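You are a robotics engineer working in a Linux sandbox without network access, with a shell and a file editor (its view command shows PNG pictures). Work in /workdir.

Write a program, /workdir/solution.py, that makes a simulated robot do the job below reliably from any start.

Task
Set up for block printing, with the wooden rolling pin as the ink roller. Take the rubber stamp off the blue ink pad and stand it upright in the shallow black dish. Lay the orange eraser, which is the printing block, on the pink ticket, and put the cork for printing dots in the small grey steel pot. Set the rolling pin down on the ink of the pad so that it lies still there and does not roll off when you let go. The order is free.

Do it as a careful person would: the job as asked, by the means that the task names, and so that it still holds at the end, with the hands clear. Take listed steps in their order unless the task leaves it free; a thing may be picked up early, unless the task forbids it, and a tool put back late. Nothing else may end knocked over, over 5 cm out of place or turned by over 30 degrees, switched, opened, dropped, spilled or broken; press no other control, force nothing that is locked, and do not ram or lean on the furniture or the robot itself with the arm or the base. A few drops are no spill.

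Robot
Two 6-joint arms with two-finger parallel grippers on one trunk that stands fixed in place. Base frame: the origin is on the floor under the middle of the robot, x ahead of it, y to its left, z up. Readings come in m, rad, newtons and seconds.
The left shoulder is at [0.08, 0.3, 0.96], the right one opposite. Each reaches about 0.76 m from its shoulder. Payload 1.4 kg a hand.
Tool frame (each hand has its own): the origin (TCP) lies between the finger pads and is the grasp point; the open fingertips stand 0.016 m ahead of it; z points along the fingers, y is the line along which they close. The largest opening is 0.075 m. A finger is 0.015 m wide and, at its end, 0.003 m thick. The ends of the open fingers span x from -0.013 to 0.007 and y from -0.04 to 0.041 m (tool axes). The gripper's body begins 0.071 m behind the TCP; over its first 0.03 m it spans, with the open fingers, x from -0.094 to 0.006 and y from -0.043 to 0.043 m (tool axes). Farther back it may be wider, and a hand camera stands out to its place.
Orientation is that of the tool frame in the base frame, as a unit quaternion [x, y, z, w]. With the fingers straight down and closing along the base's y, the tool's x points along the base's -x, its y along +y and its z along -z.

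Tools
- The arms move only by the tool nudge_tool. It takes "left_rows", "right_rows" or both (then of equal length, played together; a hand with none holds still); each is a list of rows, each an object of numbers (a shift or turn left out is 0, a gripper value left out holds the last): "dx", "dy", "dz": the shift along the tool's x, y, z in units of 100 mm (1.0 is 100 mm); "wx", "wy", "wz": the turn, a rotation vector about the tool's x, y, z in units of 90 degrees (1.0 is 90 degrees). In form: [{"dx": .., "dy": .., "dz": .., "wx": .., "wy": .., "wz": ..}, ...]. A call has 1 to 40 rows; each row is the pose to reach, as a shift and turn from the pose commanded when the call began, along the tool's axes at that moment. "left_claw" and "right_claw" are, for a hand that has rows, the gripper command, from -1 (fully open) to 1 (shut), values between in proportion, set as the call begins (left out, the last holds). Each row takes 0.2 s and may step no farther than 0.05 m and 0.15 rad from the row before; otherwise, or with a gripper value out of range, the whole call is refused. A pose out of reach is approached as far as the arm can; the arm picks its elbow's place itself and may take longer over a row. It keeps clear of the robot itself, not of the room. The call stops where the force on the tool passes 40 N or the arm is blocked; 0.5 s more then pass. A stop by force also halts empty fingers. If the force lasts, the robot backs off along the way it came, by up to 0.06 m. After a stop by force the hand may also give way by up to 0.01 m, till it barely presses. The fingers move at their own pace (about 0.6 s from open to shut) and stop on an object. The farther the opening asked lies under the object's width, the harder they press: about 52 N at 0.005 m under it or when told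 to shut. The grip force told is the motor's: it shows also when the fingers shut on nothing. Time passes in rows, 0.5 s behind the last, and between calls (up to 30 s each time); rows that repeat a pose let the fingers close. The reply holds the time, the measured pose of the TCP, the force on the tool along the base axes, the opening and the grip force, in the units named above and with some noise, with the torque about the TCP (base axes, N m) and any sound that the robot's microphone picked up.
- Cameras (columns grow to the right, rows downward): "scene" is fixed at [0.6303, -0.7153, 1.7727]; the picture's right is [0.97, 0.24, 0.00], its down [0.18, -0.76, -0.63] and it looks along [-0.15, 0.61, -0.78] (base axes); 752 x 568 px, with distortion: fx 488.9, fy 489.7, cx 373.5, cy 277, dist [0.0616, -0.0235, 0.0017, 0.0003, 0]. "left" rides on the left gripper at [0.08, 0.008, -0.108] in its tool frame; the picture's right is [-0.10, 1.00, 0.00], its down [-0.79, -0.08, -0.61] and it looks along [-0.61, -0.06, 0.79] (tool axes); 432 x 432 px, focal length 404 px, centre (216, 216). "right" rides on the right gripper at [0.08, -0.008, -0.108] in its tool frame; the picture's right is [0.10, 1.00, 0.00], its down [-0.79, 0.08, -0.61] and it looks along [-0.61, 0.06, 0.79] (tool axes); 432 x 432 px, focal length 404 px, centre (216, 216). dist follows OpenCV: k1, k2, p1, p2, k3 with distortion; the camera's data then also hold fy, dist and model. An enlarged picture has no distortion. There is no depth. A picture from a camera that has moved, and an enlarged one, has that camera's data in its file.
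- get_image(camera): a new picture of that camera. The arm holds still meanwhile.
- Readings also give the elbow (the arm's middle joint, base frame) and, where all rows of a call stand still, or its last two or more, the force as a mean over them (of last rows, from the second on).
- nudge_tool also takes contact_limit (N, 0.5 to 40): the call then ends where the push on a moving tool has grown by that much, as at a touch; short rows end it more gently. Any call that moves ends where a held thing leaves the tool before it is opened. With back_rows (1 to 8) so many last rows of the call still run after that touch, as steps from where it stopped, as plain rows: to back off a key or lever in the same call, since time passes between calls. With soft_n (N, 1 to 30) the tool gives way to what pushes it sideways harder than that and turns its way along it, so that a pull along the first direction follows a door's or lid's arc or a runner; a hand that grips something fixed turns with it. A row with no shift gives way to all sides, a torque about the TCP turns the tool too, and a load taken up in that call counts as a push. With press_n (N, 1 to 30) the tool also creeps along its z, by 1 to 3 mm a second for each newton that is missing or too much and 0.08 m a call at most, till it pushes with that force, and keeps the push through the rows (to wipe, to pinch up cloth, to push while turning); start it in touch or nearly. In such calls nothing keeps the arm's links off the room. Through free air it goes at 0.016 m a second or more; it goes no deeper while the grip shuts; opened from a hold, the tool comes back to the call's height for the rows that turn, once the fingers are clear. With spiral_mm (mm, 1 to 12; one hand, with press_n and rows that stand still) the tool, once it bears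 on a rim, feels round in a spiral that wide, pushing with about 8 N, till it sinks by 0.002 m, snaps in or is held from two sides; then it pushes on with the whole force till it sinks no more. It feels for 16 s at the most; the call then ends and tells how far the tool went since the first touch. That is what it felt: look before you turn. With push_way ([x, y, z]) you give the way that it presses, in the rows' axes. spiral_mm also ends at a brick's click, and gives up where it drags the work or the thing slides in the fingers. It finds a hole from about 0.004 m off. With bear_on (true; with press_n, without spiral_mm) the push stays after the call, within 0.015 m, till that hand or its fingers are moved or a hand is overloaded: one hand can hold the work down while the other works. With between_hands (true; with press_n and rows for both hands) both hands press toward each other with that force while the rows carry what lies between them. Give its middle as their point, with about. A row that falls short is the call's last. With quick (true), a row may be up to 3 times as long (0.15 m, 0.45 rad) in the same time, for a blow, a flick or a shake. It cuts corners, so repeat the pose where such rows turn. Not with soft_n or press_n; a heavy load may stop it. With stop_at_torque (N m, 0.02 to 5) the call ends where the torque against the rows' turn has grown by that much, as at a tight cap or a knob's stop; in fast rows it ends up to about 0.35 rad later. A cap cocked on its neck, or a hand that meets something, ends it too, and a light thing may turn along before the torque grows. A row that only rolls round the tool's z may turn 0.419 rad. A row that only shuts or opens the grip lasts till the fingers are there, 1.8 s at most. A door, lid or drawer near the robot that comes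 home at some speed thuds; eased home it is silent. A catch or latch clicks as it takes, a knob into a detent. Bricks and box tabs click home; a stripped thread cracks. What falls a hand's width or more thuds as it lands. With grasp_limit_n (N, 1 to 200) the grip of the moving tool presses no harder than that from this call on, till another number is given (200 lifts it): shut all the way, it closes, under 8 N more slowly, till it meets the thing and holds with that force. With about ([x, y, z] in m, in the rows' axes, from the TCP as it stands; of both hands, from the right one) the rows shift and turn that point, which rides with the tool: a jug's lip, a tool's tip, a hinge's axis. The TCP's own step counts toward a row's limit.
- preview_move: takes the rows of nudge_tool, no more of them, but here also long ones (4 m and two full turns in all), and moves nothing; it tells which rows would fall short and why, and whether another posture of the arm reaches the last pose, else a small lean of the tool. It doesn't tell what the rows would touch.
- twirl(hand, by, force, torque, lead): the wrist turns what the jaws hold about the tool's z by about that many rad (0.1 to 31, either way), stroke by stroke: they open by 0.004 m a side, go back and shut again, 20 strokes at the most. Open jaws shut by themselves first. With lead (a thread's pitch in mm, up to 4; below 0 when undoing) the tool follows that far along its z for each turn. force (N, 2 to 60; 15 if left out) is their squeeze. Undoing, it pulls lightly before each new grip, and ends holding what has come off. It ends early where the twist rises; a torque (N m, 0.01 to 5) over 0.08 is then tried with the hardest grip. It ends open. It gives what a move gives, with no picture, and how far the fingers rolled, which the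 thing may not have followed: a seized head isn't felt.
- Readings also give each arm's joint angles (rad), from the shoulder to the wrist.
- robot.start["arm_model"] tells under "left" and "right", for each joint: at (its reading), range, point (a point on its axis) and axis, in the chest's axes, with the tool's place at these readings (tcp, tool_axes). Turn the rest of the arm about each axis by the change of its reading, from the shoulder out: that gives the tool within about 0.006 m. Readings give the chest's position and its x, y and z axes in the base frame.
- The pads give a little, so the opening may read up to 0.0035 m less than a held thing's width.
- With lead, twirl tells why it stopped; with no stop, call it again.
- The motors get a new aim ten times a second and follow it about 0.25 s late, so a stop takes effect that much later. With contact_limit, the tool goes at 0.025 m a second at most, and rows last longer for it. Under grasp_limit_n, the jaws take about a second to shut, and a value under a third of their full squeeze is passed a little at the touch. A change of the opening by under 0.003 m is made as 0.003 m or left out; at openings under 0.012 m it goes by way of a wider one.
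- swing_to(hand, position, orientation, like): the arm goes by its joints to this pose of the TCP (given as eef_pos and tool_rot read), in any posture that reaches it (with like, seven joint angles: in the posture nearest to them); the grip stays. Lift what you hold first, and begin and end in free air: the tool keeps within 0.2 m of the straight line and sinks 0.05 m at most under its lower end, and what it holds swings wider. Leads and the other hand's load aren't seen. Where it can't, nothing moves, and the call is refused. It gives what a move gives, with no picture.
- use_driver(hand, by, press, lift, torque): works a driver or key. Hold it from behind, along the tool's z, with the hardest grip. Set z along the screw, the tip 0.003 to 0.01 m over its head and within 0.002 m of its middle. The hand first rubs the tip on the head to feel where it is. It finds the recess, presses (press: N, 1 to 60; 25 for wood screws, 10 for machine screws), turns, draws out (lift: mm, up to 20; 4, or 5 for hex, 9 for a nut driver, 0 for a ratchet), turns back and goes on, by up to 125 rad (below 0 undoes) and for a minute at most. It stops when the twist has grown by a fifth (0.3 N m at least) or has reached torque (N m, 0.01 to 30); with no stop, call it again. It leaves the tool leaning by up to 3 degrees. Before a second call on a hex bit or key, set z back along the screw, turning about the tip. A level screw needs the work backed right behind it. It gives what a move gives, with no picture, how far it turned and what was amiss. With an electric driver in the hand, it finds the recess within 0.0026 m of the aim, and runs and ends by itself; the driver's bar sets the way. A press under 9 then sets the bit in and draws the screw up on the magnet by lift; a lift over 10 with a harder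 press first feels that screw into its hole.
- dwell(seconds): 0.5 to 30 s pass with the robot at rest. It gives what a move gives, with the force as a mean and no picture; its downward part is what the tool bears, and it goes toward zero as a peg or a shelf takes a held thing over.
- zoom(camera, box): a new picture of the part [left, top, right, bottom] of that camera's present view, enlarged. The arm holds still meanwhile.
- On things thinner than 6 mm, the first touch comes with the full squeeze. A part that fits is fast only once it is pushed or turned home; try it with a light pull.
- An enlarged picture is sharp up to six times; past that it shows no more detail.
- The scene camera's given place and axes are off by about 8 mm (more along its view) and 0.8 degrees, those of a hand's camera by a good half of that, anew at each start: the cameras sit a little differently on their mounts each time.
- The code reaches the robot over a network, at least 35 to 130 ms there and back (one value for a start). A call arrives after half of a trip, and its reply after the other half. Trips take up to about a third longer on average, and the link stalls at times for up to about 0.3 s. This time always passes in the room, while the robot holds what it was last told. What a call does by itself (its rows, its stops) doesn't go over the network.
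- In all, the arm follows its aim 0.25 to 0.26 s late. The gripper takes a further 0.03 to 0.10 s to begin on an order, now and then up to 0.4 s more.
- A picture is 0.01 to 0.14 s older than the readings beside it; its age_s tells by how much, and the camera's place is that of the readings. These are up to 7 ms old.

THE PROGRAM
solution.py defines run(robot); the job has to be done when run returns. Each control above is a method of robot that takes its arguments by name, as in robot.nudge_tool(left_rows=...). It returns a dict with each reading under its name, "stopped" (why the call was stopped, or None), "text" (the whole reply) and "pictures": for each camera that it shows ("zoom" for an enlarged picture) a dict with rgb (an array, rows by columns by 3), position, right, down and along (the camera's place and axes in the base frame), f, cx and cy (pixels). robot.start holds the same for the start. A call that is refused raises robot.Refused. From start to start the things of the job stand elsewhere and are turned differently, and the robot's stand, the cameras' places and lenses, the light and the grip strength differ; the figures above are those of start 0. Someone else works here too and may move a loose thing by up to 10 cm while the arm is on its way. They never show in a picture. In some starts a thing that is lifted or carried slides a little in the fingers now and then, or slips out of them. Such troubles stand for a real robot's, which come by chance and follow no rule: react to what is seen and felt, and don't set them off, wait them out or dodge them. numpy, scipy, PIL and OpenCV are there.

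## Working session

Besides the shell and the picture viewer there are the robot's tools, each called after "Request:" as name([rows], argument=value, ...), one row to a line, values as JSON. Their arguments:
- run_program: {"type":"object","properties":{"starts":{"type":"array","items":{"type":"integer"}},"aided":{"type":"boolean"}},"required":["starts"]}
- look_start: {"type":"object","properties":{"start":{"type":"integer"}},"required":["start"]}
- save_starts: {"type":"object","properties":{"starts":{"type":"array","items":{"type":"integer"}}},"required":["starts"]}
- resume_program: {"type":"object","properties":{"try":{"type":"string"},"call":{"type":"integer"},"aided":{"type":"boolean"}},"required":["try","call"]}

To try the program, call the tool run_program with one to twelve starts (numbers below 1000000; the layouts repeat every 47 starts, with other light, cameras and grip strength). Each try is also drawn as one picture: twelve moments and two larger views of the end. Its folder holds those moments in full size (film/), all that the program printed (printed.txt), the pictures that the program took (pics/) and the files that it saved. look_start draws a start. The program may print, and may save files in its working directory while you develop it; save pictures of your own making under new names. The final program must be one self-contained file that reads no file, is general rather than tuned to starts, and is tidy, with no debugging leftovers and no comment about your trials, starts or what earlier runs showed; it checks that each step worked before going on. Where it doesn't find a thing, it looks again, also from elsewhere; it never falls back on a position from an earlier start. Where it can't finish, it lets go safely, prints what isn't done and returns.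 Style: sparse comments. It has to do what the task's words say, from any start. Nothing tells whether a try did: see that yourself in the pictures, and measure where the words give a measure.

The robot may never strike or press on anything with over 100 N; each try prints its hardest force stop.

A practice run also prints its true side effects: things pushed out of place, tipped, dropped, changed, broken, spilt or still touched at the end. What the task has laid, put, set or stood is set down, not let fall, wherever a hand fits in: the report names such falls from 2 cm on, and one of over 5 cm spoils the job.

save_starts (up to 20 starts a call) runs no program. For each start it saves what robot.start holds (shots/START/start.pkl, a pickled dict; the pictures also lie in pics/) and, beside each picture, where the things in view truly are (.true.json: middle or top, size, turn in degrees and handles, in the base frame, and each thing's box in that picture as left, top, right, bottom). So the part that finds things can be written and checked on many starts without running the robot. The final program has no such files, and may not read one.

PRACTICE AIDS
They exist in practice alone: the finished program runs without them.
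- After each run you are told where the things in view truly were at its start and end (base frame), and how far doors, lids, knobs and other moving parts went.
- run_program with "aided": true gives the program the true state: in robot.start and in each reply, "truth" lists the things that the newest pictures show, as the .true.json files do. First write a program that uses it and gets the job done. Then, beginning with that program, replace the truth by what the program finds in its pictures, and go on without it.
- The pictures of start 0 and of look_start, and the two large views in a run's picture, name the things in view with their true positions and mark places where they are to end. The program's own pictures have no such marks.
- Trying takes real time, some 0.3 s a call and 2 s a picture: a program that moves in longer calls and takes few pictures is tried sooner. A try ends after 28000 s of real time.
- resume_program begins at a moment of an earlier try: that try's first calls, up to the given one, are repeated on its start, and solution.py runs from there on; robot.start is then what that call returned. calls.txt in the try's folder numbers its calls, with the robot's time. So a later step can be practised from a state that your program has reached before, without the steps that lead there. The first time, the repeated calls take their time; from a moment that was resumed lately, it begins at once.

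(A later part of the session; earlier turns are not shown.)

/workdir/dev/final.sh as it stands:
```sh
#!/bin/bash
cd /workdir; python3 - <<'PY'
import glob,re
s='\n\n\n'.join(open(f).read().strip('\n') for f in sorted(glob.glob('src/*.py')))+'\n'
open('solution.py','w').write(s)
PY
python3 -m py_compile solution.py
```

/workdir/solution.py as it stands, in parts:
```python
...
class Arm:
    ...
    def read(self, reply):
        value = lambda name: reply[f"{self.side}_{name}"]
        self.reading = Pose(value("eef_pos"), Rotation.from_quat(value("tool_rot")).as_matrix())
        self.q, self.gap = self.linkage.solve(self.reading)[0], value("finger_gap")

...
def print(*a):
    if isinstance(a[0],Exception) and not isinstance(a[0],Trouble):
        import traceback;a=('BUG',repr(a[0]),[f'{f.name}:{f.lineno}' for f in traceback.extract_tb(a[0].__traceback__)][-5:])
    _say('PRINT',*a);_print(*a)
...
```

```bash
cd /workdir; cat src/h_scene.py
```

```text
PARKED = np.array([-2.2, 0, 1.1, 1.2, 1.57, 0])
READY = np.array([0, -0.25, 1.1, 1.2, 1.57, 0])
OUTLOOKS = np.array([[0.3, 0.4, 1, 1.2, 1.3, -1.9], [0.8, 0.5, 1.3, 0.65, 2.4, -0.9], [0.6, 0, 1.5, 1.2, 2.3, -0.6],
                     [-0.1, 0.4, 1, 1.3, 0.7, 0.8], [0.4, 0.3, 1, 1.4, 1.6, 1], [0.5, -0.1, 1.7, 0.7, 1.5, 1.7]])
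FLOOR_SIZES = {"dish": 0.055, "pot": 0.035, "ticket": (0.0635, 0.038), "pad": (0.055, 0.036)}
SURE, STILL_THERE, SCORE = 0.5, 0.38, attrgetter("score")


class Scene:
    """What is known of the counter, and the ways of looking at it."""

    def __init__(self, robot):
        self.robot, self.things = robot, make_things()
        self.arms = [Arm(robot, side) for side in SIDES]
        self.overview = View.of(robot.start["pictures"]["scene"])
        self.twist = np.zeros(6)
        self.first = self.chart = self.bare = self.spots = None
        self.held, self.potted, self.calibrated = None, False, False

    def placed(self):
        return [thing for thing in self.things.values() if thing.pose]

    def others(self, thing):
        return [(other, other.pose) for other in self.placed() if other is not thing]

    def over(self, name, points, margin=0.0):
        """Which points lie over the floor of the dish, the pot, the ticket or the pad's ink."""
        base = self.things[name].pose
        if not base:
            return np.zeros(points.shape[:-1], bool)
        half, flat = np.array(FLOOR_SIZES[name]) - margin, abs(base.local(points)[..., :2])
        return (flat < half).all(-1) if half.size == 2 else length(flat) < half

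    def relief(self, points):
        """The height of the counter, the ticket, the pad, its lid or the dish under each point."""
        height = COUNTER + FLOORS["ticket"] * self.over("ticket", points)
        if pad := self.things["pad"].pose:
            x, y, _ = np.moveaxis(pad.local(points), -1, 0)
            height += (abs(x) < 0.055) * (abs(y - 0.036) < 0.072) * np.where(y < 0.036, 0.014, 0.006)
        if dish := self.things["dish"].pose:
            radius = length(dish.local(points)[..., :2])
            height += np.interp(radius, [0.052, 0.071, 0.075], [0.005, 0.032, 0.032], right=0)
        return height

    def rests_on(self, thing, spots):
        """The spots, raised onto what the thing would rest on there."""
        spots = spots.copy()
        if thing.name in GOALS:
            spots[:, 2] = self.relief(spots) + 0.002 * (thing.name == "pin") * self.over("pad", spots)
        return spots

    def bedded(self, thing, pose, eye):
        """A pose of rest on the relief that looks alike from the eye, and how much higher it lies."""
        tilts, rise = turn(grid(span(24, 3), span(24, 3), [0]) * DEG), 0.0
        for _ in range(2):
            middle = pose.apply(thing.skin).mean(0)
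            tilted = Pose(middle, tilts) * pose.shifted(-middle)
            points = tilted.apply(thing.skin)
            lifts = (self.relief(points) - points[..., 2]).max(-1)
            pose = tilted[lifts.argmin()].shifted((eye - middle) / (eye - middle)[2] * lifts.min())
            rise += lifts.min()
        return pose, rise

    def land(self, pose):
        """The held thing has left the hand in this pose; it is expected at rest straight below."""
        thing, self.held = self.held, None
        spot = self.rests_on(thing, np.array([[*pose.p[:2], COUNTER]]))[0]
        thing.pose, thing.last_seen = Pose(spot, about(UP, pose.yaw)) * thing.rests[0], spot
        if self.over("pot", spot, -0.01):
            thing.pose = None

    def lies_on(self, name, base, margin=0.0):
        thing = self.things[name]
        return bool(thing.pose) and thing is not self.held and bool(self.over(base, thing.pose.p, margin))

    def is_done(self, name):
        if name == "cork":
            return self.potted
        thing, margin = self.things[name], {"stamp": 0.025, "eraser": 0.008, "pin": 0.016}[name]
        if not self.lies_on(name, GOALS[name], margin) or thing.pose.R[2, 2] < np.cos(10 * DEG):
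            return False
        return name != "eraser" or self.over("ticket", thing.pose.apply(thing.skin)).mean() > 0.75

    def tile(self, x, y, half):
        """An enlarged part of the scene camera's view, with the arms masked."""
        uv = self.overview.project(grid([x - 0.25, x + 0.25], [y - half, y + half], [COUNTER]))
        size = np.array(self.overview.mask.shape[::-1])
        box = np.r_[uv.min(0).clip(0, size - 60), uv.max(0).clip(60, size)].astype(int).tolist()
        view = View.of(self.robot.zoom(camera="scene", box=box)["pictures"]["zoom"])
        view.pose = view.pose.moved(self.twist)
        for arm in self.arms:
            arm.hide_in(view)
        return view

    def tiles(self):
        return [self.tile(0.6, y, 0.17) for y in (-0.42, -0.14, 0.14, 0.42)]

    def hand_view(self, arm):
        """Takes the hand's picture and corrects the arm's pose by it."""
        q, view = arm.picture(self.robot.get_image(camera=arm.side)["pictures"][arm.side])
        if any(register(self.chart, view, self.placed(), rough) for rough in (False, True)):
            arm.drift = view.pose * arm.camera(q).inverse()
        view.pose = arm.drift * arm.camera(q)
        return view

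    def clearing(self, thing, poses):
        """How far the thing would lie from other things, and from the counter's edges and clutter."""
        points = poses.apply(thing.skin[::5])
        edges = sample(self.bare, (points - MAP_CORNER)[..., 1::-1] / MAP_CELL).min(-1)
        return nearness(points, 0, [other for other, _ in self.others(thing)]), edges

    def search(self, thing, views, near=None):
        """The best sighting of the thing, anywhere or within the reach of a shove from a place."""
        spots = self.spots if near is None else self.spots[length((self.spots - near)[:, :2]) < 0.14]
        spots, others = self.rests_on(thing, spots), self.others(thing)
        best, ways = UNSEEN, [thing.rests] + [thing.upsets] * (thing.handled and bool(thing.upsets))

        def rate(pose):
            score, seen, pose = judge(thing, pose, views, sliding(thing, 0.008), others)
            if "new" in views[0].maps and length((pose.p - thing.last_seen)[:2]) > thing.radius:
                score -= 0.2 * (1 - sample(views[0].colour("new"), views[0].project(pose.apply(thing.skin))).mean())
            return Sighting(score * ramp(seen, 0.15, 0.4), seen, pose)

        for rests, view in product(ways, views):
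            if rests is thing.upsets and not thing.tumbled and best.score > 0.8 * thing.score:
                break
            for found in map(rate, candidates(thing, view, spots, rests, others)):
                if len(ways) > 1 and found.score > 0.4:
                    pose, rise = self.bedded(thing, found.pose, view.pose.p)
                    if abs(rise) > 0.002:
                        best = max(best, rate(pose), key=SCORE)
                        found = found._replace(score=found.score - 4 * abs(rise))
                best = max(best, found, key=SCORE)
        return rate(best.pose) if best.score > 0.4 else UNSEEN

    def locate(self, thing, views, anywhere=False):
        """Refits the thing, or finds it elsewhere; it is lost if its place is in sight and empty."""
        stay = judge(thing, thing.pose, views, sliding(thing, 0.005), self.others(thing)) if thing.pose else UNSEEN
        best = stay if stay.seen > 0.3 else UNSEEN
        for near in ([thing.pose.p] if thing.pose else []) + [None] * anywhere:
            if near is not None or best.score < max(0.85 * thing.score, SURE):
                found = self.search(thing, views, near)
                if found.score > max(best.score + 0.03, SURE, 0.75 * thing.score):
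                    best = found
        if best.score > STILL_THERE:
            thing.pose, thing.last_seen = best.pose, best.pose.p
            thing.score = thing.score or best.score
        elif stay.seen > 0.3:
            thing.pose = None

    def loose(self):
        """The things that can be seen where they lie."""
        return [thing for thing in self.things.values()
                if thing is not self.held and not (thing.name == "cork" and self.potted)]

    def update(self, views, wanted):
        """Locates the wanted thing and any that has left its place; tells how far the farthest has moved."""
        moved = 0.0
        for thing in self.loose():
            if not (before := thing.pose):
                continue
            sharp = [view for view in views if view.grain_at(before.p) < 0.0025]
            if thing is not wanted:
                sighting = judge(thing, before, sharp, sliding(thing, 0.005), self.others(thing))
                if sighting.seen < 0.6 or sighting.score > 0.7 * thing.score:
                    continue
            self.locate(thing, views if thing is wanted else sharp)
            if thing is not wanted:
                thing.pose = thing.pose or before
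            moved = max(moved, thing.apart(before) if thing.pose else np.inf)
        return moved

    def locate_all(self, tiles):
        view = mosaic(tiles)
        if self.first:
            view.compare(self.first)
        else:
            self.spots = counter_spots(view)
        for thing in self.loose():
            self.locate(thing, [view], anywhere=True)
        return view

    def draw_map(self, tiles):
        view = self.locate_all(tiles)
        self.first = self.first or view
        self.chart, wood = grain(view, self.placed())
        foreign = cv2.morphologyEx(np.uint8(wood == 0), cv2.MORPH_OPEN, np.ones((7, 7)))
        for thing in self.placed():
            view.hide(thing.pose.apply(thing.skin), 0.012, foreign)
        self.bare = cv2.distanceTransform(1 - foreign, cv2.DIST_L2, 3) * MAP_CELL

    def cork_in_pot(self, view):
        points = grid(span(0.03, 0.002), span(0.03, 0.002), [0.064])
        uv = view.project(self.things["pot"].pose.apply(points[length(points[:, :2]) < 0.03]))
        return np.mean(view.shows(uv) & (sample(view.colour("grey"), uv) < 0.2)) > 0.1

    def calibrate(self):
        tiles = self.tiles()
        self.draw_map(tiles)
        shots, pictures = [], {arm: [] for arm in self.arms}
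        for arm in self.arms:
            arm.follow([READY], 0.035)
            for q in OUTLOOKS:
                arm.follow([q], 0.035)
                pictures[arm].append(self.robot.get_image(camera=arm.side)["pictures"][arm.side])
                q, view = arm.picture(pictures[arm][-1])
                if matches := register(self.chart, view, self.placed(), rough=True):
                    shots.append((arm, q, view, matches))
            arm.follow([READY, PARKED], 0.035)
        self.twist = adjust(tiles[0].pose, self.arms, shots)
        for arm in self.arms:
            arm.find_fingers(pictures[arm])
        for thing in self.things.values():
            thing.pose, thing.score = None, 0.0
        self.first, self.calibrated = None, True
```

```bash
cd /workdir; cat src/i_job.py; cat dev/hook.py
```

```text
class Job:
    """The steps of the job, each checked before the next."""

    def __init__(self, robot):
        self.robot, self.scene = robot, Scene(robot)
        self.arms, self.things = self.scene.arms, self.scene.things
        self.planner = Planner(self.scene)
        self.holder = self.hold = self.empty_bias = self.way_back = None
        self.tries = dict.fromkeys(GOALS, 0)

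    def travel(self, arm, q):
        if abs(arm.q - PARKED).max() < 0.1:
            arm.follow([READY], 0.035)
        held = self.scene.held
        load = self.hold.apply(held.skin[::3]) if held else None
        arm.follow(route(arm, q, arm.gap, self.planner.obstacles(held), load), 0.02 if held else 0.035)

    def park(self, arm):
        if abs(arm.q - PARKED).max() > 0.1:
            self.travel(arm, READY)
            arm.bias, arm.drift = np.zeros(6), Pose()
            arm.follow([PARKED], 0.035)
        if arm.astray:
            arm.swing(PARKED)

    def park_other(self, arm):
        self.park(self.arms[1 - self.arms.index(arm)])

    def survey(self):
        for arm in self.arms:
            self.park(arm)
        self.scene.draw_map(self.scene.tiles())

    def peek(self, point):
        """A hand's picture of the point from above, if a hand gets there."""
        moves = [(move, arm) for arm in self.arms if (move := self.planner.vantage(arm, point))]
        if not moves:
            return None
        move, arm = min(moves, key=lambda item: item[0].cost)
        self.park_other(arm)
        self.travel(arm, arm.joints(move.tool))
        return self.scene.hand_view(arm)

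    def check_pot(self, expected):
        pot = self.things["pot"]
        view = pot.pose and self.peek(pot.pose.p + UP * 0.05)
        if view:
            self.scene.update([view], pot)
        self.scene.potted = self.scene.cork_in_pot(view) if view and pot.pose else expected

    def hunt(self, thing):
        """Looks for a thing with the hands' cameras, from where it was last seen outward."""
        if thing.name == "cork":
            self.check_pot(False)
        points = grid([0.48, 0.66], span(0.45, 0.15), [COUNTER])
        for point in sorted(points, key=lambda p: length(p - thing.last_seen)):
            if thing.pose or thing not in self.scene.loose():
                break
            if view := self.peek(point):
                self.scene.locate(thing, [view], anywhere=True)
        for arm in self.arms:
            self.park(arm)
        if not thing.pose:
            self.scene.first = None

    def check_hold(self, arm, views):
        """Corrects the place of the held thing in the hand, if it has clearly slid."""
        held, tool = self.scene.held, arm.tool(arm.q)
        x, y, z = tool.R.T
        twists = np.array([np.r_[x, 0, 0, 0], np.r_[z, 0, 0, 0], np.r_[0, 0, 0, y / max(held.radius, 0.03)]])
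        same, slid = (judge(held, tool * self.hold, views, twists * reach, self.scene.others(held))
                      for reach in (0.001, 0.014))
        doubt = 0.06 + 0.3 * length(same.pose.twist_to(slid.pose)[3:])
        if slid.seen > 0.25 and slid.score > max(same.score + doubt, SURE):
            self.hold = tool.inverse() * slid.pose
        held.pose = tool * self.hold

    def confirm_held(self, arm):
        thing = self.scene.held
        if thing and arm.gap < 0.008:
            self.scene.land(arm.tool(arm.q) * self.hold)
            thing.tumbled = True
            arm.follow([arm.q - 0.15 * SHOULDER], 0.01)
            raise Trouble(f"the {thing.name} has slipped out")

    def look(self, arm, wanted=None):
        """Looks with the hand and the scene camera; tells how far anything has moved."""
        self.confirm_held(arm)
        tool, held = arm.tool(arm.q), self.scene.held
        if held:
            held.pose = tool * self.hold
        views = [self.scene.hand_view(arm), self.scene.tile(*tool.p[:2], 0.24)]
        if held and held.name != "pin":  # the pin's height in the hand is better felt than seen
            self.check_hold(arm, views)
        return self.scene.update(views, wanted)

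    def confirm_places(self, arm, wanted=None):
        if (moved := self.look(arm, wanted)) > 0.01:
            raise (Misjudged if moved < 0.025 else Trouble)("something is not where it was")

    def descend(self, arm, hover, tool, stop):
        """Comes in from the hover pose to a height above the tool pose, looking again halfway."""
        way = hover.p - tool.p
        arm.settle(hover, 0.003, 3)
        free = arm.bias
        try:
            arm.settle(tool.shifted(way / 2), 0.0025, 2)
            self.confirm_places(arm)
            arm.settle(tool.shifted(way / way[2] * (stop + 0.008)), 0.0025, 2)
            if arm.settle(tool.shifted(way / way[2] * stop), 0.0015, 3) > 0.0065:
                raise Blocked("something is in the way")
        except Trouble:
            arm.bias = free
            if arm.tool(arm.q).p[2] < hover.p[2]:
                arm.line(hover)
            raise

    def press(self, arm, tool, most=0.015, early=np.inf):
        """Lowers the hand to the pose and on until it is lightly borne, at most so early."""
        height = np.inf
        for depth in np.arange(0.002, most, 0.003):
            arm.line(tool.shifted(-UP * depth), 0.002)
            before, height = height, arm.tool(arm.q).p[2] - tool.p[2]
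            if max(0.003 - depth, before - 0.0015) < height < early:
                break

    def approach(self, arm, thing, move):
        """Brings the hand over the thing; returns the hover and tool poses, corrected by sight."""
        planned, q = thing.pose, arm.joints(move.hover)
        self.park_other(arm)
        arm.grip(move.gap)
        self.travel(arm, q - 0.13 * SHOULDER)
        self.confirm_places(arm)
        self.travel(arm, q)
        self.confirm_places(arm, thing)
        thing.handled, shift = True, thing.shift_from(planned)
        return shift * move.hover, shift * move.tool

    def drag(self, thing, arm, move, stroke):
        hover, tool = self.approach(arm, thing, move)
        self.planner.failed[thing.name].append(tool)
        self.descend(arm, hover, tool, 0)
        self.press(arm, tool.shifted(-UP * 0.005), early=0.003)
        arm.bias = arm.bias + arm.joints(arm.tool(arm.q).shifted(-UP * 0.006)) - arm.q
        arm.line(arm.tool(arm.q).shifted(stroke), 0.004)
        arm.line(arm.tool(arm.q).shifted(UP * 0.045 - 0.01 * unit(stroke)), 0.004)

    def take(self, thing, plan):
        arm, move = plan.arm, plan.pick
        hover, tool = self.approach(arm, thing, move)
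        try:
            self.descend(arm, hover, tool, 0.005 if thing.name == "eraser" else 0.002)
            if thing.name == "eraser":
                self.press(arm, tool, early=0.003)
            arm.grip(0, grasp_limit_n=50 if thing.name == "pin" else 30)
            if not plan.width - 0.007 < arm.gap < plan.width + 0.005:
                raise Blocked(f"the {thing.name} was not gripped")
        except Blocked:
            self.planner.failed[thing.name].append(tool)
            thing.tumbled = True
            arm.grip(move.gap)
            arm.line(hover)
            raise
        tool, thing.tumbled = arm.tool(arm.q), False
        self.scene.held, self.holder, self.empty_bias = thing, arm, arm.bias
        self.hold = settled(tool.inverse() * thing.pose, thing)
        self.way_back = Move(0, tool, tool.shifted(0.6 * (move.hover.p - move.tool.p)), move.gap)

    def line_up(self, arm, thing, target):
        """Carries the thing over its target; returns the release, checked by sight."""
        for _ in range(4):
            goal, poses = target(thing)
            if not (move := self.planner.place(arm, thing, arm.tool(arm.q), self.hold, arm.gap + 0.002, (goal, poses))):
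                raise Trouble(f"the {thing.name} cannot be put there as it is held")
            self.travel(arm, arm.joints(move.hover))
            planned, hold = goal and goal.pose, self.hold
            moved = self.look(arm, goal)
            if moved == np.inf:
                raise Trouble(f"the {goal.name} has gone from its place")
            if moved < 0.01 and length(self.hold.apply(thing.skin) - hold.apply(thing.skin)).max() < 0.012:
                shift = goal.shift_from(planned) if goal else Pose()
                slip = Pose(hold.p - self.hold.p) if poses else Pose()
                return Move(0, shift * move.tool * slip, shift * move.hover * slip, move.gap), not poses
        raise Trouble(f"the {thing.name} could not be lined up")

    def release(self, arm, thing, move):
        if thing.name == "pin":
            arm.unload(self.empty_bias)
            arm.grip(arm.gap + 0.006)
            arm.wait(2)
        arm.grip(move.gap)
        self.scene.land(arm.tool(arm.q) * self.hold)
        if thing.name == "pin":
            arm.wait(2)
        arm.line(move.hover, 0.004)

    def put(self, arm, thing, target):
        move, into_pot = self.line_up(arm, thing, target)
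        self.descend(arm, move.hover, move.tool, 0 if into_pot else 0.007)
        if not into_pot:
            self.press(arm, move.tool, 0.025)
        self.release(arm, thing, move)
        if into_pot:
            self.check_pot(True)

    def let_go(self):
        """Lowers the held thing where it came from until it is borne, and opens the hand."""
        arm, thing, move = self.holder, self.scene.held, self.way_back
        with suppress(Trouble):
            self.travel(arm, arm.joints(move.hover))
            arm.settle(move.tool.shifted(UP * 0.007), 0.003, 2)
        with suppress(Trouble):
            tool = arm.tool(arm.q)
            self.press(arm, tool, (tool * self.hold).apply(thing.skin)[:, 2].min() - COUNTER + 0.012)
        self.confirm_held(arm)
        self.release(arm, thing, move)

    def carry(self, arm, thing, target):
        """Sets the held thing down at the target or, failing that, aside."""
        try:
            arm.settle(self.way_back.hover, 0.006, 2)
        except Trouble:
            arm.wait(1)
        self.confirm_held(arm)
        targets = [target] * 3 + [self.planner.aside]
        while targets:
            target = targets.pop(0)
            try:
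                if not self.things[GOALS[thing.name]].pose:
                    self.travel(arm, arm.joints(self.way_back.hover))
                    thing.pose = arm.tool(arm.q) * self.hold
                    self.scene.locate_all(self.scene.tiles())
                return self.put(arm, thing, target)
            except Trouble as trouble:
                if not self.scene.held:
                    raise
                arm.wait(1)
                self.confirm_held(arm)
                print(trouble)
                if isinstance(trouble, Blocked):
                    del targets[:-1]

    def bring(self, thing):
        """Brings the thing to its goal or, where that is too hard, to a better place first."""
        for needed in (self.things[GOALS[thing.name]], thing):
            if not needed.pose:
                self.hunt(needed)
            if self.scene.is_done(thing.name):
                return
            if not needed.pose:
                self.tries[thing.name] += 2
                raise Trouble(f"the {needed.name} is not to be found")
        target = self.planner.onto_goal
        plan = self.planner.transfer(thing, target(thing), 20)
        if (not plan or plan.cost > 7) and (relay := self.planner.relay(thing, plan)):
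            plan, target = relay, self.planner.aside
        awkward = not plan or (plan.pick.cost > 5 and self.tries[thing.name] < 3)
        if awkward and (thing.name in SMALL or (thing.is_upset() and not plan)) and (way := self.planner.drag(thing)):
            return self.drag(thing, *way)
        if not plan:
            if view := self.peek(thing.pose.p):
                self.scene.update([view], thing)
            raise Trouble(f"the {thing.name} is out of reach")
        self.take(thing, plan)
        self.carry(plan.arm, thing, target)

    def next_thing(self):
        todo = [name for name in GOALS if not self.scene.is_done(name) and self.tries[name] < 8]
        if self.scene.lies_on("stamp", "pad"):
            todo = [name for name in todo if name != "pin"]
        return min(todo, key=lambda name: self.tries[name] // 3, default=None)

    def all_still(self):
        pin = self.things["pin"]
        before = pin.pose
        self.arms[0].wait(5)
        self.survey()
        return not self.next_thing() and not (before and pin.pose and pin.apart(before) > 0.004)

    def prepare(self):
        for arm in self.arms:
            arm.line(arm.tool(arm.q).shifted([-0.02, 0, max(0.0, 1.025 - arm.reading.p[2])]), 0.03)
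            arm.follow([PARKED], 0.035)
            arm.swing(PARKED)
        self.scene.calibrate()

    def advance(self):
        """Looks over the counter and does the next step; tells whether none is left."""
        if not self.scene.calibrated:
            self.prepare()
        self.survey()
        if not (name := self.next_thing()):
            return self.all_still()
        self.tries[name] += 1
        try:
            self.bring(self.things[name])
        except Misjudged:
            self.bring(self.things[name])
        return False

    def work(self):
        for _ in range(40):
            try:
                if self.advance():
                    break
            except Exception as trouble:
                print(trouble)
            if self.scene.held:
                with suppress(Trouble):
                    self.let_go()
            if self.scene.held:
                break
        for arm in self.arms:
            with suppress(Trouble):
                self.park(arm)


def run(robot):
    job = Job(robot)
    job.work()
    for name, goal in GOALS.items():
        if not job.scene.is_done(name):
            print(f"not done: the {name} is not in its place ({goal})")


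import pickle as _pk, time as _tm
np.set_printoptions(linewidth=200,suppress=True,precision=1)
_V=[];_R=[None];_LOG=[]
def _say(*a): _LOG.append(' '.join(map(str,(f"{_R[0].last['time']:.0f}s #{_R[0].n}",)+a)))
class Logged:
    def __init__(s,r): s._r=r;s.start=r.start;s.Refused=r.Refused;s.log=[('start',{},r.start)];s.last=r.start;s.n=0;s.truth={}
    def __getattr__(s,n):
        f=getattr(s._r,n)
        def g(**k):
            r=f(**k);s.log.append((n,k,r));s.n+=1
            if 'time' in r:s.last=r
            if r.get('stopped'):_say('STOPPED',r['stopped'])
            for t in r.get('truth',[]):s.truth[t['name']+('_top' if 'top' in t else '')]=t
            return r
        return g
def _ang(R):
    lean=np.arcsin(R[2,1]);h=np.arctan2(-R[0,1],R[1,1]);M=about(EX,-lean)@about(UP,-h)@R@DOWN
    return f'h{h/DEG:.0f} l{lean/DEG:.0f} t{-np.arctan2(M[0,2],M[0,0])/DEG:.0f}'
def _wrap(cls,name,before=None,after=None):
    f=getattr(cls,name)
    def g(*a,**k):
        x=None
        try:x=before(*a,**k) if before else None
        except Exception as e:_say('HOOK',name,repr(e))
        r=f(*a,**k)
        try:after and after(r,x,*a,**k)
        except Exception as e:_say('HOOK',name,repr(e))
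        return r
    setattr(cls,name,g)
def _draw(view,things):
    im=view.rgb[...,::-1].copy();im[view.mask==0]=im[view.mask==0]*.7+np.array([40,0,40])
    for t in things:
        P,N,W=t.outline(t.pose,view.pose.p);k=(W>0)&~hidden(P,view.pose.p,[(t,t.pose)])&(view.pose.local(P)[:,2]>.02)
        for u in view.project(P[k]): cv2.circle(im,(int(round(u[0])),int(round(u[1]))),1,(0,255,0),-1)
    return im
_J={};_judge=judge
def judge(thing,*a):
    r=_judge(thing,*a);_J.setdefault(thing.name,[]).append(r);return r
def _upd(r,x,s,views,*a,**k):
    _say('  see',' '.join(f"{n[:3]} {v[0].score:.2f}/{v[0].seen:.1f}"+(f">{max(z.score for z in v[1:]):.2f}" if v[1:] else '') for n,v in _J.items() if v[0].seen>0 or v[1:]),f'moved {r*1e3:.0f}','UPSET '+str(u) if (u:=[t.name for t in s.placed() if t.is_upset()]) else '','LOST '+str(m) if (m:=[n for n,t in s.things.items() if not t.pose and t in s.loose()]) else '');_J.clear()
    ims=[_draw(v,s.placed()) for v in views];ims=[cv2.resize(i,(i.shape[1]*480//i.shape[0],480)) if i.shape[1]<1000 else i[60:620] for i in ims]
    _V.append((_R[0].n,[(v.rgb,v.pose.p,v.pose.R,v.focal,v.centre,v.mask) for v in views],{n:t.pose and (t.pose.p,t.pose.R) for n,t in s.things.items()},s.held and s.held.name))
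    cv2.imwrite(f'see{_R[0].n:03d}.jpg',np.hstack(ims))
_wrap(Scene,'update',None,_upd)
_wrap(Scene,'locate_all',None,lambda r,x,s,t:_upd(0,x,s,[r]))
_wrap(Job,'peek',None,lambda r,x,s,p:_say('PEEK',p*1e3,bool(r)))
_reg=register
def register(chart,view,things,rough):
    p=view.pose;r=_reg(chart,view,things,rough);m=Pose([0,0,.135])
    if not rough or not r:_say('  reg',len(r[0]) if r else None,(p*m).twist_to(view.pose*m)*np.repeat([1e3,1/DEG],3))
    return r
_wrap(Scene,'calibrate',None,lambda r,x,s:_say('calibrated tips',[a.tip.p*1e3 for a in s.arms]))
_wrap(Job,'take',lambda s,t,p:_say('TAKE',t.name,p.arm.side,f'{p.pick.cost:.1f}/{p.cost:.1f}',_ang(p.pick.tool.R),p.pick.tool.p*1e3,f'gap {p.pick.gap*1e3:.0f}'),lambda r,x,s,t,p:_say('  gripped gap',p.arm.gap,'hold',s.hold.p*1e3))
_wrap(Planner,'drag',None,lambda r,x,s,t:r and _say('DRAG',t.name,r[0].side,f'{r[1].cost:.1f}',_ang(r[1].tool.R),r[1].tool.p*1e3,r[2]*1e3))
_wrap(Arm,'unload',lambda a,b:a.tool(a.q).p,lambda r,x,a,b:_say('  unload shift',(a.tool(a.q).p-x)*1e3))
_wrap(Job,'put',lambda s,a,t,g:_say('PUT',g.__name__))
_wrap(Job,'descend',None,lambda r,x,s,a,h,t,stop:_say('  down',_ang(t.R),f'stop {stop*1e3:.0f} at',(a.tool(a.q).p-t.p)*1e3))
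_wrap(Job,'press',None,lambda r,x,s,a,t,*m,**k:_say('  pressed at',(a.tool(a.q).p-t.p)*1e3,'aim',round((a.tool(a.target).p-t.p)[2]*1e3),'F',_R[0].last[a.side+'_ft_force']))
_wrap(Arm,'grip',lambda a,*k,**o:a.tool(a.q).p,lambda r,x,a,g,**o:_say(f'  grip {g*1e3:.0f} ->',a.gap*1e3,'shift',(a.tool(a.q).p-x)*1e3))
_wrap(Job,'look',lambda s,a,*t:s.hold,lambda r,x,s,a,*t:s.scene.held and x is not s.hold and _say('  slid',x.twist_to(s.hold)*np.repeat([1e3,1/DEG],3)))
_print=print
def print(*a):
    if isinstance(a[0],Exception) and not isinstance(a[0],Trouble):
        import traceback;a=('BUG',repr(a[0]),[f'{f.name}:{f.lineno}' for f in traceback.extract_tb(a[0].__traceback__)][-5:])
    _say('PRINT',*a);_print(*a)
_run=run
def run(robot):
    r=_R[0]=Logged(robot);t=_tm.time();c=_tm.process_time()
    try:_run(r)
    except Exception as e:
        import traceback;_print('CRASH',repr(e),[f'{f.name}:{f.lineno}' for f in traceback.extract_tb(e.__traceback__)][-5:])
    finally:
        _print('real',round(_tm.time()-t),'cpu',round(_tm.process_time()-c),'sim',r.last['time'],'calls',r.n);_pk.dump(r.log,open('log.pkl','wb'))
        _pk.dump(_V,open('views.pkl','wb'))
        open('trace.txt','w').write('\n'.join(_LOG)+'\n')
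_line=Arm.line;_settle=Arm.settle
def _st(s,pose,*a):
    E=[]
    def line(p,*k): _line(s,p,*k);E.append(round(length(s.tool(s.q).p-pose.p)*1e3,1))
    s.line=line
    try:return _settle(s,pose,*a)
    finally:
        del s.line;_say('  settle',*E)
Arm.settle=_st
```

```bash
cd /workdir; dev/final.sh; wc -l solution.py; awk 'length>120{print FILENAME": "FNR": "length}' solution.py; python3 -m pyflakes solution.py 2>&1 | head; python3 - <<'PY'
import ast,re,collections
s=open('/workdir/solution.py').read()
t=ast.parse(s)
names=collections.Counter(re.findall(r'[A-Za-z_][A-Za-z_0-9]*',s))
for n in ast.walk(t):
    if isinstance(n,(ast.FunctionDef,ast.ClassDef)) and names[n.name]<2 and not n.name.startswith('__'): print('unused',n.name)
    if isinstance(n,ast.Name) and isinstance(n.ctx,ast.Store) and names[n.id]<2: print('unused var',n.id,n.lineno)
    if isinstance(n,ast.Attribute) and isinstance(n.ctx,ast.Store) and names[n.attr]<2: print('unused attr',n.attr,n.lineno)
PY
grep -n "open(\|pickle\|truth\|import " solution.py; grep -n "#" solution.py; df -h /workdir | tail -1
```

```text
1853 solution.py
python3.13: No module named pyflakes
9:from collections import namedtuple
10:from contextlib import suppress
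11:from itertools import product
12:from operator import attrgetter
14:import cv2
15:import numpy as np
16:from scipy.optimize import least_squares
17:from scipy.spatial.transform import Rotation
297:                         (17, -60, 18), (12.2, -30, 9), (10.4, -16, 5)]) / 1000  # x, z, thickness
683:# Half a patch, the reach of the search, the spacing of the patches (map cells), and the misfit allowed for.
807:    # Spread of the errors: joint offsets, joint sag per lever, twist of the base, twist of the camera.
809:    # How far friction holds each joint behind its command.
969:# Ways to take each thing: places on it (mm), headings against its long axis and the most skew (degrees),
970:# width (mm), the lean that is still easy (degrees), and a cost.
1119:    stretch = shortfall(slack, 0.024, 0.012) + shortfall(slack, 0.011, 0.003)  # a straight arm is imprecise
1623:        if held and held.name != "pin":  # the pin's height in the hand is better felt than seen
/dev/vda        252G   27G   55G  33% /
```

Request:
run_program(starts=[511,513,516,523,524,525,526,527], aided=false)

```text
start 511: the program ran to its end; ended at 707 s after 368 calls; force stops 0; side effects: none; picture: runs/033_start511/film.png
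truly, at the start (base frame, m): rubber stamp middle [0.514, -0.194, 0.963], turned -90.0 degrees; dark dish middle [0.621, -0.344, 0.926], turned 92.0 degrees; eraser middle [0.606, -0.1, 0.916], turned 15.0 degrees; laundry ticket middle [0.659, 0.035, 0.911], turned 172.0 degrees; cork middle [0.516, 0.015, 0.921], turned -141.0 degrees; small steel pot middle [0.517, 0.203, 0.943], turned -47.0 degrees; rolling pin middle [0.399, -0.199, 0.938], turned 90.0 degrees; ink pad top [0.514, -0.194, 0.924], turned -90.0 degrees; ink pad middle [0.55, -0.194, 0.918], turned -90.0 degrees
truly, at the end (base frame, m): rubber stamp middle [0.626, -0.344, 0.953], turned -81.0 degrees; dark dish middle [0.623, -0.344, 0.926], turned 91.0 degrees; eraser middle [0.644, 0.038, 0.918], turned -32.0 degrees; laundry ticket middle [0.659, 0.035, 0.911], turned 172.0 degrees; small steel pot middle [0.517, 0.203, 0.943], turned -47.0 degrees; rolling pin middle [0.518, -0.191, 0.954], turned 90.0 degrees
truly, parts that move: cupboard door turns from 0 (shut) to 94 (open) degrees: 0 at the start, 0 to 0 on the way, 0 at the end
the eraser has slipped out
the eraser has slipped out
the eraser has slipped out

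start 513: the program ran to its end; ended at 539 s after 266 calls; force stops 0; side effects: none; picture: runs/033_start513/film.png
truly, at the start (base frame, m): rubber stamp middle [0.514, -0.069, 0.963], turned -90.0 degrees; dark dish middle [0.663, -0.253, 0.926], turned -15.0 degrees; eraser middle [0.65, 0.107, 0.916], turned 120.0 degrees; laundry ticket middle [0.581, 0.283, 0.911], turned 149.0 degrees; cork middle [0.623, 0.183, 0.921], turned -70.0 degrees; small steel pot middle [0.434, 0.355, 0.943], turned 7.0 degrees; rolling pin middle [0.418, -0.099, 0.938], turned -94.0 degrees; ink pad top [0.514, -0.069, 0.924], turned -90.0 degrees; ink pad middle [0.55, -0.069, 0.918], turned -90.0 degrees
truly, at the end (base frame, m): rubber stamp middle [0.667, -0.254, 0.953], turned -61.0 degrees; dark dish middle [0.664, -0.253, 0.926], turned -15.0 degrees; eraser middle [0.582, 0.286, 0.918], turned 119.0 degrees; laundry ticket middle [0.581, 0.283, 0.911], turned 149.0 degrees; cork middle [0.428, 0.287, 0.924], turned -46.0 degrees; small steel pot middle [0.434, 0.294, 0.943], turned 3.0 degrees; rolling pin middle [0.515, -0.067, 0.954], turned -95.0 degrees; ink pad top [0.513, -0.069, 0.924], turned -90.0 degrees
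truly, parts that move: cupboard door turns from 0 (shut) to 94 (open) degrees: 0 at the start, 0 to 0 on the way, 0 at the end

start 516: the program ran to its end; ended at 509 s after 269 calls; force stops 0; side effects: none; picture: runs/033_start516/film.png
truly, at the start (base frame, m): rubber stamp middle [0.545, 0.01, 0.963], turned -90.0 degrees; dark dish middle [0.668, -0.2, 0.926], turned -168.0 degrees; eraser middle [0.667, 0.131, 0.916], turned -146.0 degrees; laundry ticket middle [0.625, 0.343, 0.911], turned 107.0 degrees; cork middle [0.488, 0.218, 0.921], turned -82.0 degrees; small steel pot middle [0.485, 0.428, 0.943], turned 100.0 degrees; rolling pin middle [0.421, -0.036, 0.938], turned 88.0 degrees; ink pad top [0.545, 0.01, 0.924], turned -90.0 degrees; ink pad middle [0.581, 0.01, 0.918], turned -90.0 degrees
truly, at the end (base frame, m): rubber stamp middle [0.672, -0.197, 0.953], turned -91.0 degrees; dark dish middle [0.668, -0.2, 0.926], turned -168.0 degrees; eraser middle [0.624, 0.345, 0.918], turned -167.0 degrees; laundry ticket middle [0.625, 0.343, 0.911], turned 107.0 degrees; cork middle [0.483, 0.433, 0.924], turned -51.0 degrees; small steel pot middle [0.485, 0.428, 0.943], turned 100.0 degrees; rolling pin middle [0.548, 0.012, 0.954], turned 95.0 degrees
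the pin has slipped out

start 523: the program ran to its end; ended at 436 s after 224 calls; force stops 0; side effects: none; picture: runs/033_start523/film.png
truly, at the start (base frame, m): rubber stamp middle [0.514, -0.11, 0.963], turned -90.0 degrees; dark dish middle [0.548, -0.259, 0.926], turned 88.0 degrees; eraser middle [0.655, 0.113, 0.916], turned -164.0 degrees; laundry ticket middle [0.618, 0.212, 0.911], turned 47.0 degrees; cork middle [0.539, 0.071, 0.921], turned 114.0 degrees; small steel pot middle [0.477, 0.235, 0.943], turned 38.0 degrees; rolling pin middle [0.425, -0.11, 0.938], turned -90.0 degrees; ink pad top [0.514, -0.11, 0.924], turned -90.0 degrees; ink pad middle [0.55, -0.11, 0.918], turned -90.0 degrees
truly, at the end (base frame, m): rubber stamp middle [0.551, -0.261, 0.953], turned -89.0 degrees; dark dish middle [0.549, -0.259, 0.926], turned 88.0 degrees; eraser middle [0.625, 0.213, 0.918], turned -150.0 degrees; laundry ticket middle [0.618, 0.212, 0.911], turned 47.0 degrees; cork middle [0.473, 0.23, 0.924], turned 103.0 degrees; small steel pot middle [0.477, 0.235, 0.943], turned 38.0 degrees; rolling pin middle [0.516, -0.111, 0.954], turned -124.0 degrees

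start 524: the program ran to its end; ended at 458 s after 240 calls; force stops 0; side effects: none; picture: runs/033_start524/film.png
truly, at the start (base frame, m): rubber stamp middle [0.514, -0.11, 0.963], turned -90.0 degrees; dark dish middle [0.635, -0.318, 0.926], turned 149.0 degrees; eraser middle [0.521, 0.105, 0.916], turned 70.0 degrees; laundry ticket middle [0.585, 0.289, 0.911], turned -33.0 degrees; cork middle [0.618, -0.003, 0.921], turned -51.0 degrees; small steel pot middle [0.439, 0.251, 0.943], turned 9.0 degrees; rolling pin middle [0.425, -0.11, 0.938], turned -90.0 degrees; ink pad top [0.514, -0.11, 0.924], turned -90.0 degrees; ink pad middle [0.55, -0.11, 0.918], turned -90.0 degrees; cupboard door middle [0.427, -0.095, 0.51], turned to 0.0 degrees (shut 0.0, open 94.0)
truly, at the end (base frame, m): rubber stamp middle [0.636, -0.316, 0.953], turned -72.0 degrees; dark dish middle [0.637, -0.318, 0.926], turned 149.0 degrees; eraser middle [0.59, 0.29, 0.918], turned 134.0 degrees; laundry ticket middle [0.585, 0.289, 0.911], turned -33.0 degrees; cork middle [0.429, 0.247, 0.924], turned -35.0 degrees; small steel pot middle [0.439, 0.25, 0.943], turned 9.0 degrees; rolling pin middle [0.513, -0.106, 0.954], turned -90.0 degrees
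truly, parts that move: cupboard door turns from 0 (shut) to 94 (open) degrees: 0 at the start, 0 to 0 on the way, 0 at the end

start 525: the program ran to its end; ended at 438 s after 229 calls; force stops 0; side effects: none; picture: runs/033_start525/film.png
truly, at the start (base frame, m): rubber stamp middle [0.514, -0.103, 0.963], turned -90.0 degrees; dark dish middle [0.558, -0.269, 0.926], turned 90.0 degrees; eraser middle [0.629, 0.019, 0.916], turned -8.0 degrees; laundry ticket middle [0.631, 0.269, 0.911], turned -166.0 degrees; cork middle [0.5, 0.112, 0.921], turned -87.0 degrees; small steel pot middle [0.477, 0.217, 0.943], turned 114.0 degrees; rolling pin middle [0.425, -0.103, 0.938], turned -90.0 degrees; ink pad top [0.514, -0.103, 0.924], turned -90.0 degrees; ink pad middle [0.55, -0.103, 0.918], turned -90.0 degrees
truly, at the end (base frame, m): rubber stamp middle [0.559, -0.271, 0.953], turned -90.0 degrees; dark dish middle [0.558, -0.269, 0.926], turned 90.0 degrees; eraser middle [0.635, 0.269, 0.918], turned -15.0 degrees; laundry ticket middle [0.632, 0.269, 0.911], turned -166.0 degrees; cork middle [0.466, 0.215, 0.924], turned -58.0 degrees; small steel pot middle [0.477, 0.217, 0.943], turned 114.0 degrees; rolling pin middle [0.509, -0.096, 0.954], turned -110.0 degrees

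start 526: the program ran to its end; ended at 605 s after 279 calls; force stops 0; side effects: none; picture: runs/033_start526/film.png
truly, at the start (base frame, m): rubber stamp middle [0.514, -0.14, 0.963], turned -90.0 degrees; dark dish middle [0.687, -0.331, 0.926], turned 90.0 degrees; eraser middle [0.6, -0.031, 0.916], turned -13.0 degrees; laundry ticket middle [0.657, 0.209, 0.911], turned -76.0 degrees; cork middle [0.563, 0.145, 0.921], turned 120.0 degrees; small steel pot middle [0.452, 0.237, 0.943], turned -19.0 degrees; rolling pin middle [0.426, -0.14, 0.938], turned -90.0 degrees; ink pad top [0.514, -0.14, 0.924], turned -90.0 degrees; ink pad middle [0.55, -0.14, 0.918], turned -90.0 degrees; cupboard door middle [0.427, -0.145, 0.51], turned to 0.0 degrees (shut 0.0, open 94.0)
truly, at the end (base frame, m): rubber stamp middle [0.694, -0.333, 0.953], turned -78.0 degrees; dark dish middle [0.687, -0.331, 0.926], turned 90.0 degrees; eraser middle [0.667, 0.207, 0.918], turned -29.0 degrees; laundry ticket middle [0.657, 0.209, 0.911], turned -76.0 degrees; cork middle [0.442, 0.231, 0.924], turned 116.0 degrees; small steel pot middle [0.452, 0.237, 0.943], turned -19.0 degrees; rolling pin middle [0.517, -0.142, 0.954], turned -90.0 degrees
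truly, parts that move: cupboard door turns from 0 (shut) to 94 (open) degrees: 0 at the start, 0 to 0 on the way, 0 at the end

start 527: the program ran to its end; ended at 456 s after 243 calls; force stops 0; side effects: none; picture: runs/033_start527/film.png
truly, at the start (base frame, m): rubber stamp middle [0.514, 0.019, 0.963], turned -90.0 degrees; dark dish middle [0.6, -0.229, 0.926], turned 56.0 degrees; eraser middle [0.697, 0.156, 0.916], turned -63.0 degrees; laundry ticket middle [0.665, 0.349, 0.911], turned 151.0 degrees; cork middle [0.588, 0.255, 0.921], turned 5.0 degrees; small steel pot middle [0.481, 0.378, 0.943], turned 82.0 degrees; rolling pin middle [0.414, 0.085, 0.938], turned -88.0 degrees; ink pad top [0.514, 0.019, 0.924], turned -90.0 degrees; ink pad middle [0.55, 0.019, 0.918], turned -90.0 degrees
truly, at the end (base frame, m): rubber stamp middle [0.605, -0.228, 0.953], turned -91.0 degrees; dark dish middle [0.603, -0.229, 0.926], turned 57.0 degrees; eraser middle [0.681, 0.357, 0.918], turned -31.0 degrees; laundry ticket middle [0.665, 0.349, 0.911], turned 151.0 degrees; cork middle [0.484, 0.388, 0.924], turned -36.0 degrees; small steel pot middle [0.481, 0.378, 0.943], turned 82.0 degrees; rolling pin middle [0.519, 0.022, 0.954], turned -90.0 degrees
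```

View /workdir/runs/033_start511/film.png

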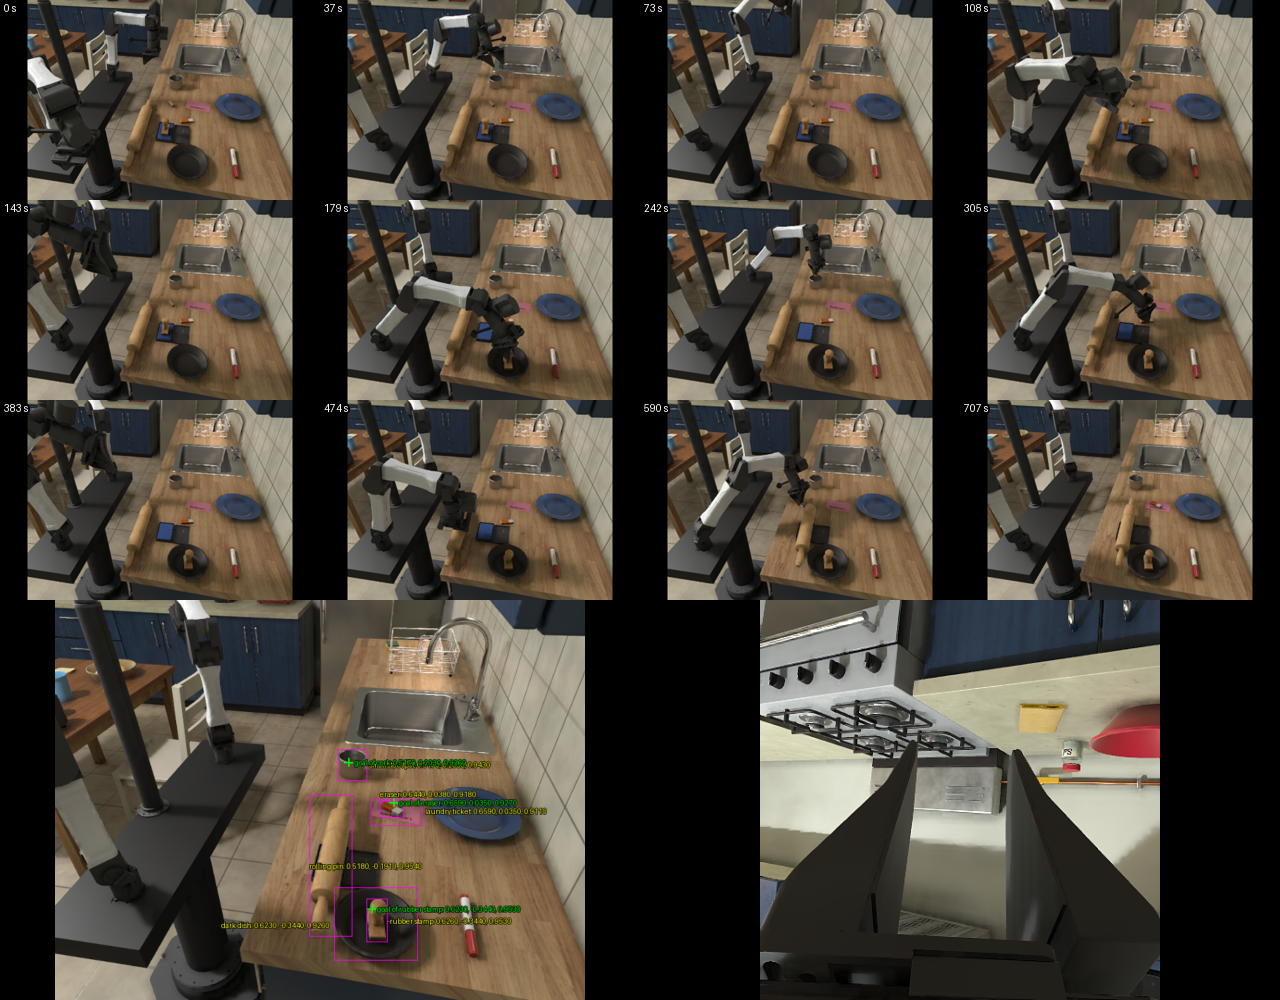

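```bash
cd /workdir/runs/033_start511; ls; ls pics | head -20; ls pics | wc -l; head -c 1500 calls.txt; cat ../../dev/pots.py
```

```text
calls.txt
film
film.png
pics
printed.txt
solution.py
000_left.json
000_left.png
000_right.json
000_right.png
000_scene.json
000_scene.png
011_zoom.json
011_zoom.png
012_zoom.json
012_zoom.png
013_zoom.json
013_zoom.png
014_zoom.json
014_zoom.png
021_left.json
021_left.png
024_left.json
024_left.png
026_left.json
026_left.png
256
1 2.1 s nudge_tool
2 7.5 s nudge_tool
3 9.3 s nudge_tool
4 10.1 s swing_to
5 12.1 s nudge_tool
6 17.6 s nudge_tool
7 19.0 s nudge_tool
8 19.9 s swing_to
9 20.0 s zoom
10 20.1 s zoom
11 20.3 s zoom
12 20.4 s zoom
13 29.3 s nudge_tool
14 31.1 s nudge_tool
15 36.5 s nudge_tool
16 37.7 s nudge_tool
17 37.8 s get_image
18 43.5 s nudge_tool
19 43.6 s get_image
20 47.9 s nudge_tool
21 48.0 s get_image
22 55.1 s nudge_tool
23 56.7 s nudge_tool
24 56.9 s get_image
25 61.3 s nudge_tool
26 61.4 s get_image
27 65.9 s nudge_tool
28 66.0 s get_image
29 73.2 s nudge_tool
30 77.6 s nudge_tool
31 83.0 s nudge_tool
32 84.8 s nudge_tool
33 90.4 s nudge_tool
34 91.6 s nudge_tool
35 91.8 s get_image
36 96.9 s nudge_tool
37 97.0 s get_image
38 101.3 s nudge_tool
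39 101.4 s get_image
40 107.5 s nudge_tool
41 109.1 s nudge_tool
42 109.3 s get_image
43 113.6 s nudge_tool
44 113.7 s get_image
45 118.1 s nudge_tool
46 118.2 s get_image
47 124.4 s nudge_tool
48 128.8 s nudge_tool
49 130.3 s zoom
50 130.4 s zoom
51 130.6 s zoom
52 130.7 s zoom
53 135.7 s nudge_tool
54 141.2 s nudge_tool
55 143.0 s nudge_tool
56 146.9 s nudge_tool
57 147.1 s get_image
58 147.6 s zoom
59 150.4 s nudge_tool
60 150.5 s get_image
61 150.9 s zoom
62 152.8 s nudge_tool
63 154.8 s nudge_tool
64 155.0 s get_image
65 155.3 s zoom
66 157.2 s nudge_tool
67 158.6 s nudge_tool
68 159.6 s nudge_tool
69 162.0 s nudge_tool
70 164.2 s nudge_tool
71 168.3 s nudge_tool
72 168.4 s get_image
73 168.7 s zoom
74 170.6 s nudge_tool
75 172.6 s nuimport sys,cv2,numpy as np
ims=[]
for d in sys.argv[1:]:
    n=[int(l.split()[1][1:]) for l in open(d+'/trace.txt') if 'PEEK' in l][-1]
    im=cv2.resize(cv2.imread(f'{d}/see{n:03d}.jpg'),(280,280));cv2.putText(im,d[-3:],(3,16),0,.6,(0,255,255),2);ims.append(im)
while len(ims)%4:ims.append(ims[0]*0)
cv2.imwrite('dev/s.png',np.vstack([np.hstack(ims[i:i+4]) for i in range(0,len(ims),4)]))
```

```bash
cd /workdir; cat > dev/hands.py <<'PY'
import sys,glob,os,cv2,numpy as np
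d=sys.argv[1];lo,hi=map(int,sys.argv[2:4]);ims=[]
for f in sorted(glob.glob(d+'/pics/*_left.png')+glob.glob(d+'/pics/*_right.png')):
    n=int(os.path.basename(f)[:3])
    if lo<=n<=hi:
        im=cv2.resize(cv2.imread(f),(216,216),interpolation=cv2.INTER_AREA);cv2.putText(im,os.path.basename(f)[:5],(3,16),0,.55,(0,255,255),2);ims.append(im)
while len(ims)%7:ims.append(ims[0]*0)
cv2.imwrite('dev/s.png',np.vstack([np.hstack(ims[i:i+7]) for i in range(0,len(ims),7)]))
PY
python3 dev/hands.py runs/033_start511 100 400
```

```text
(no output)
```

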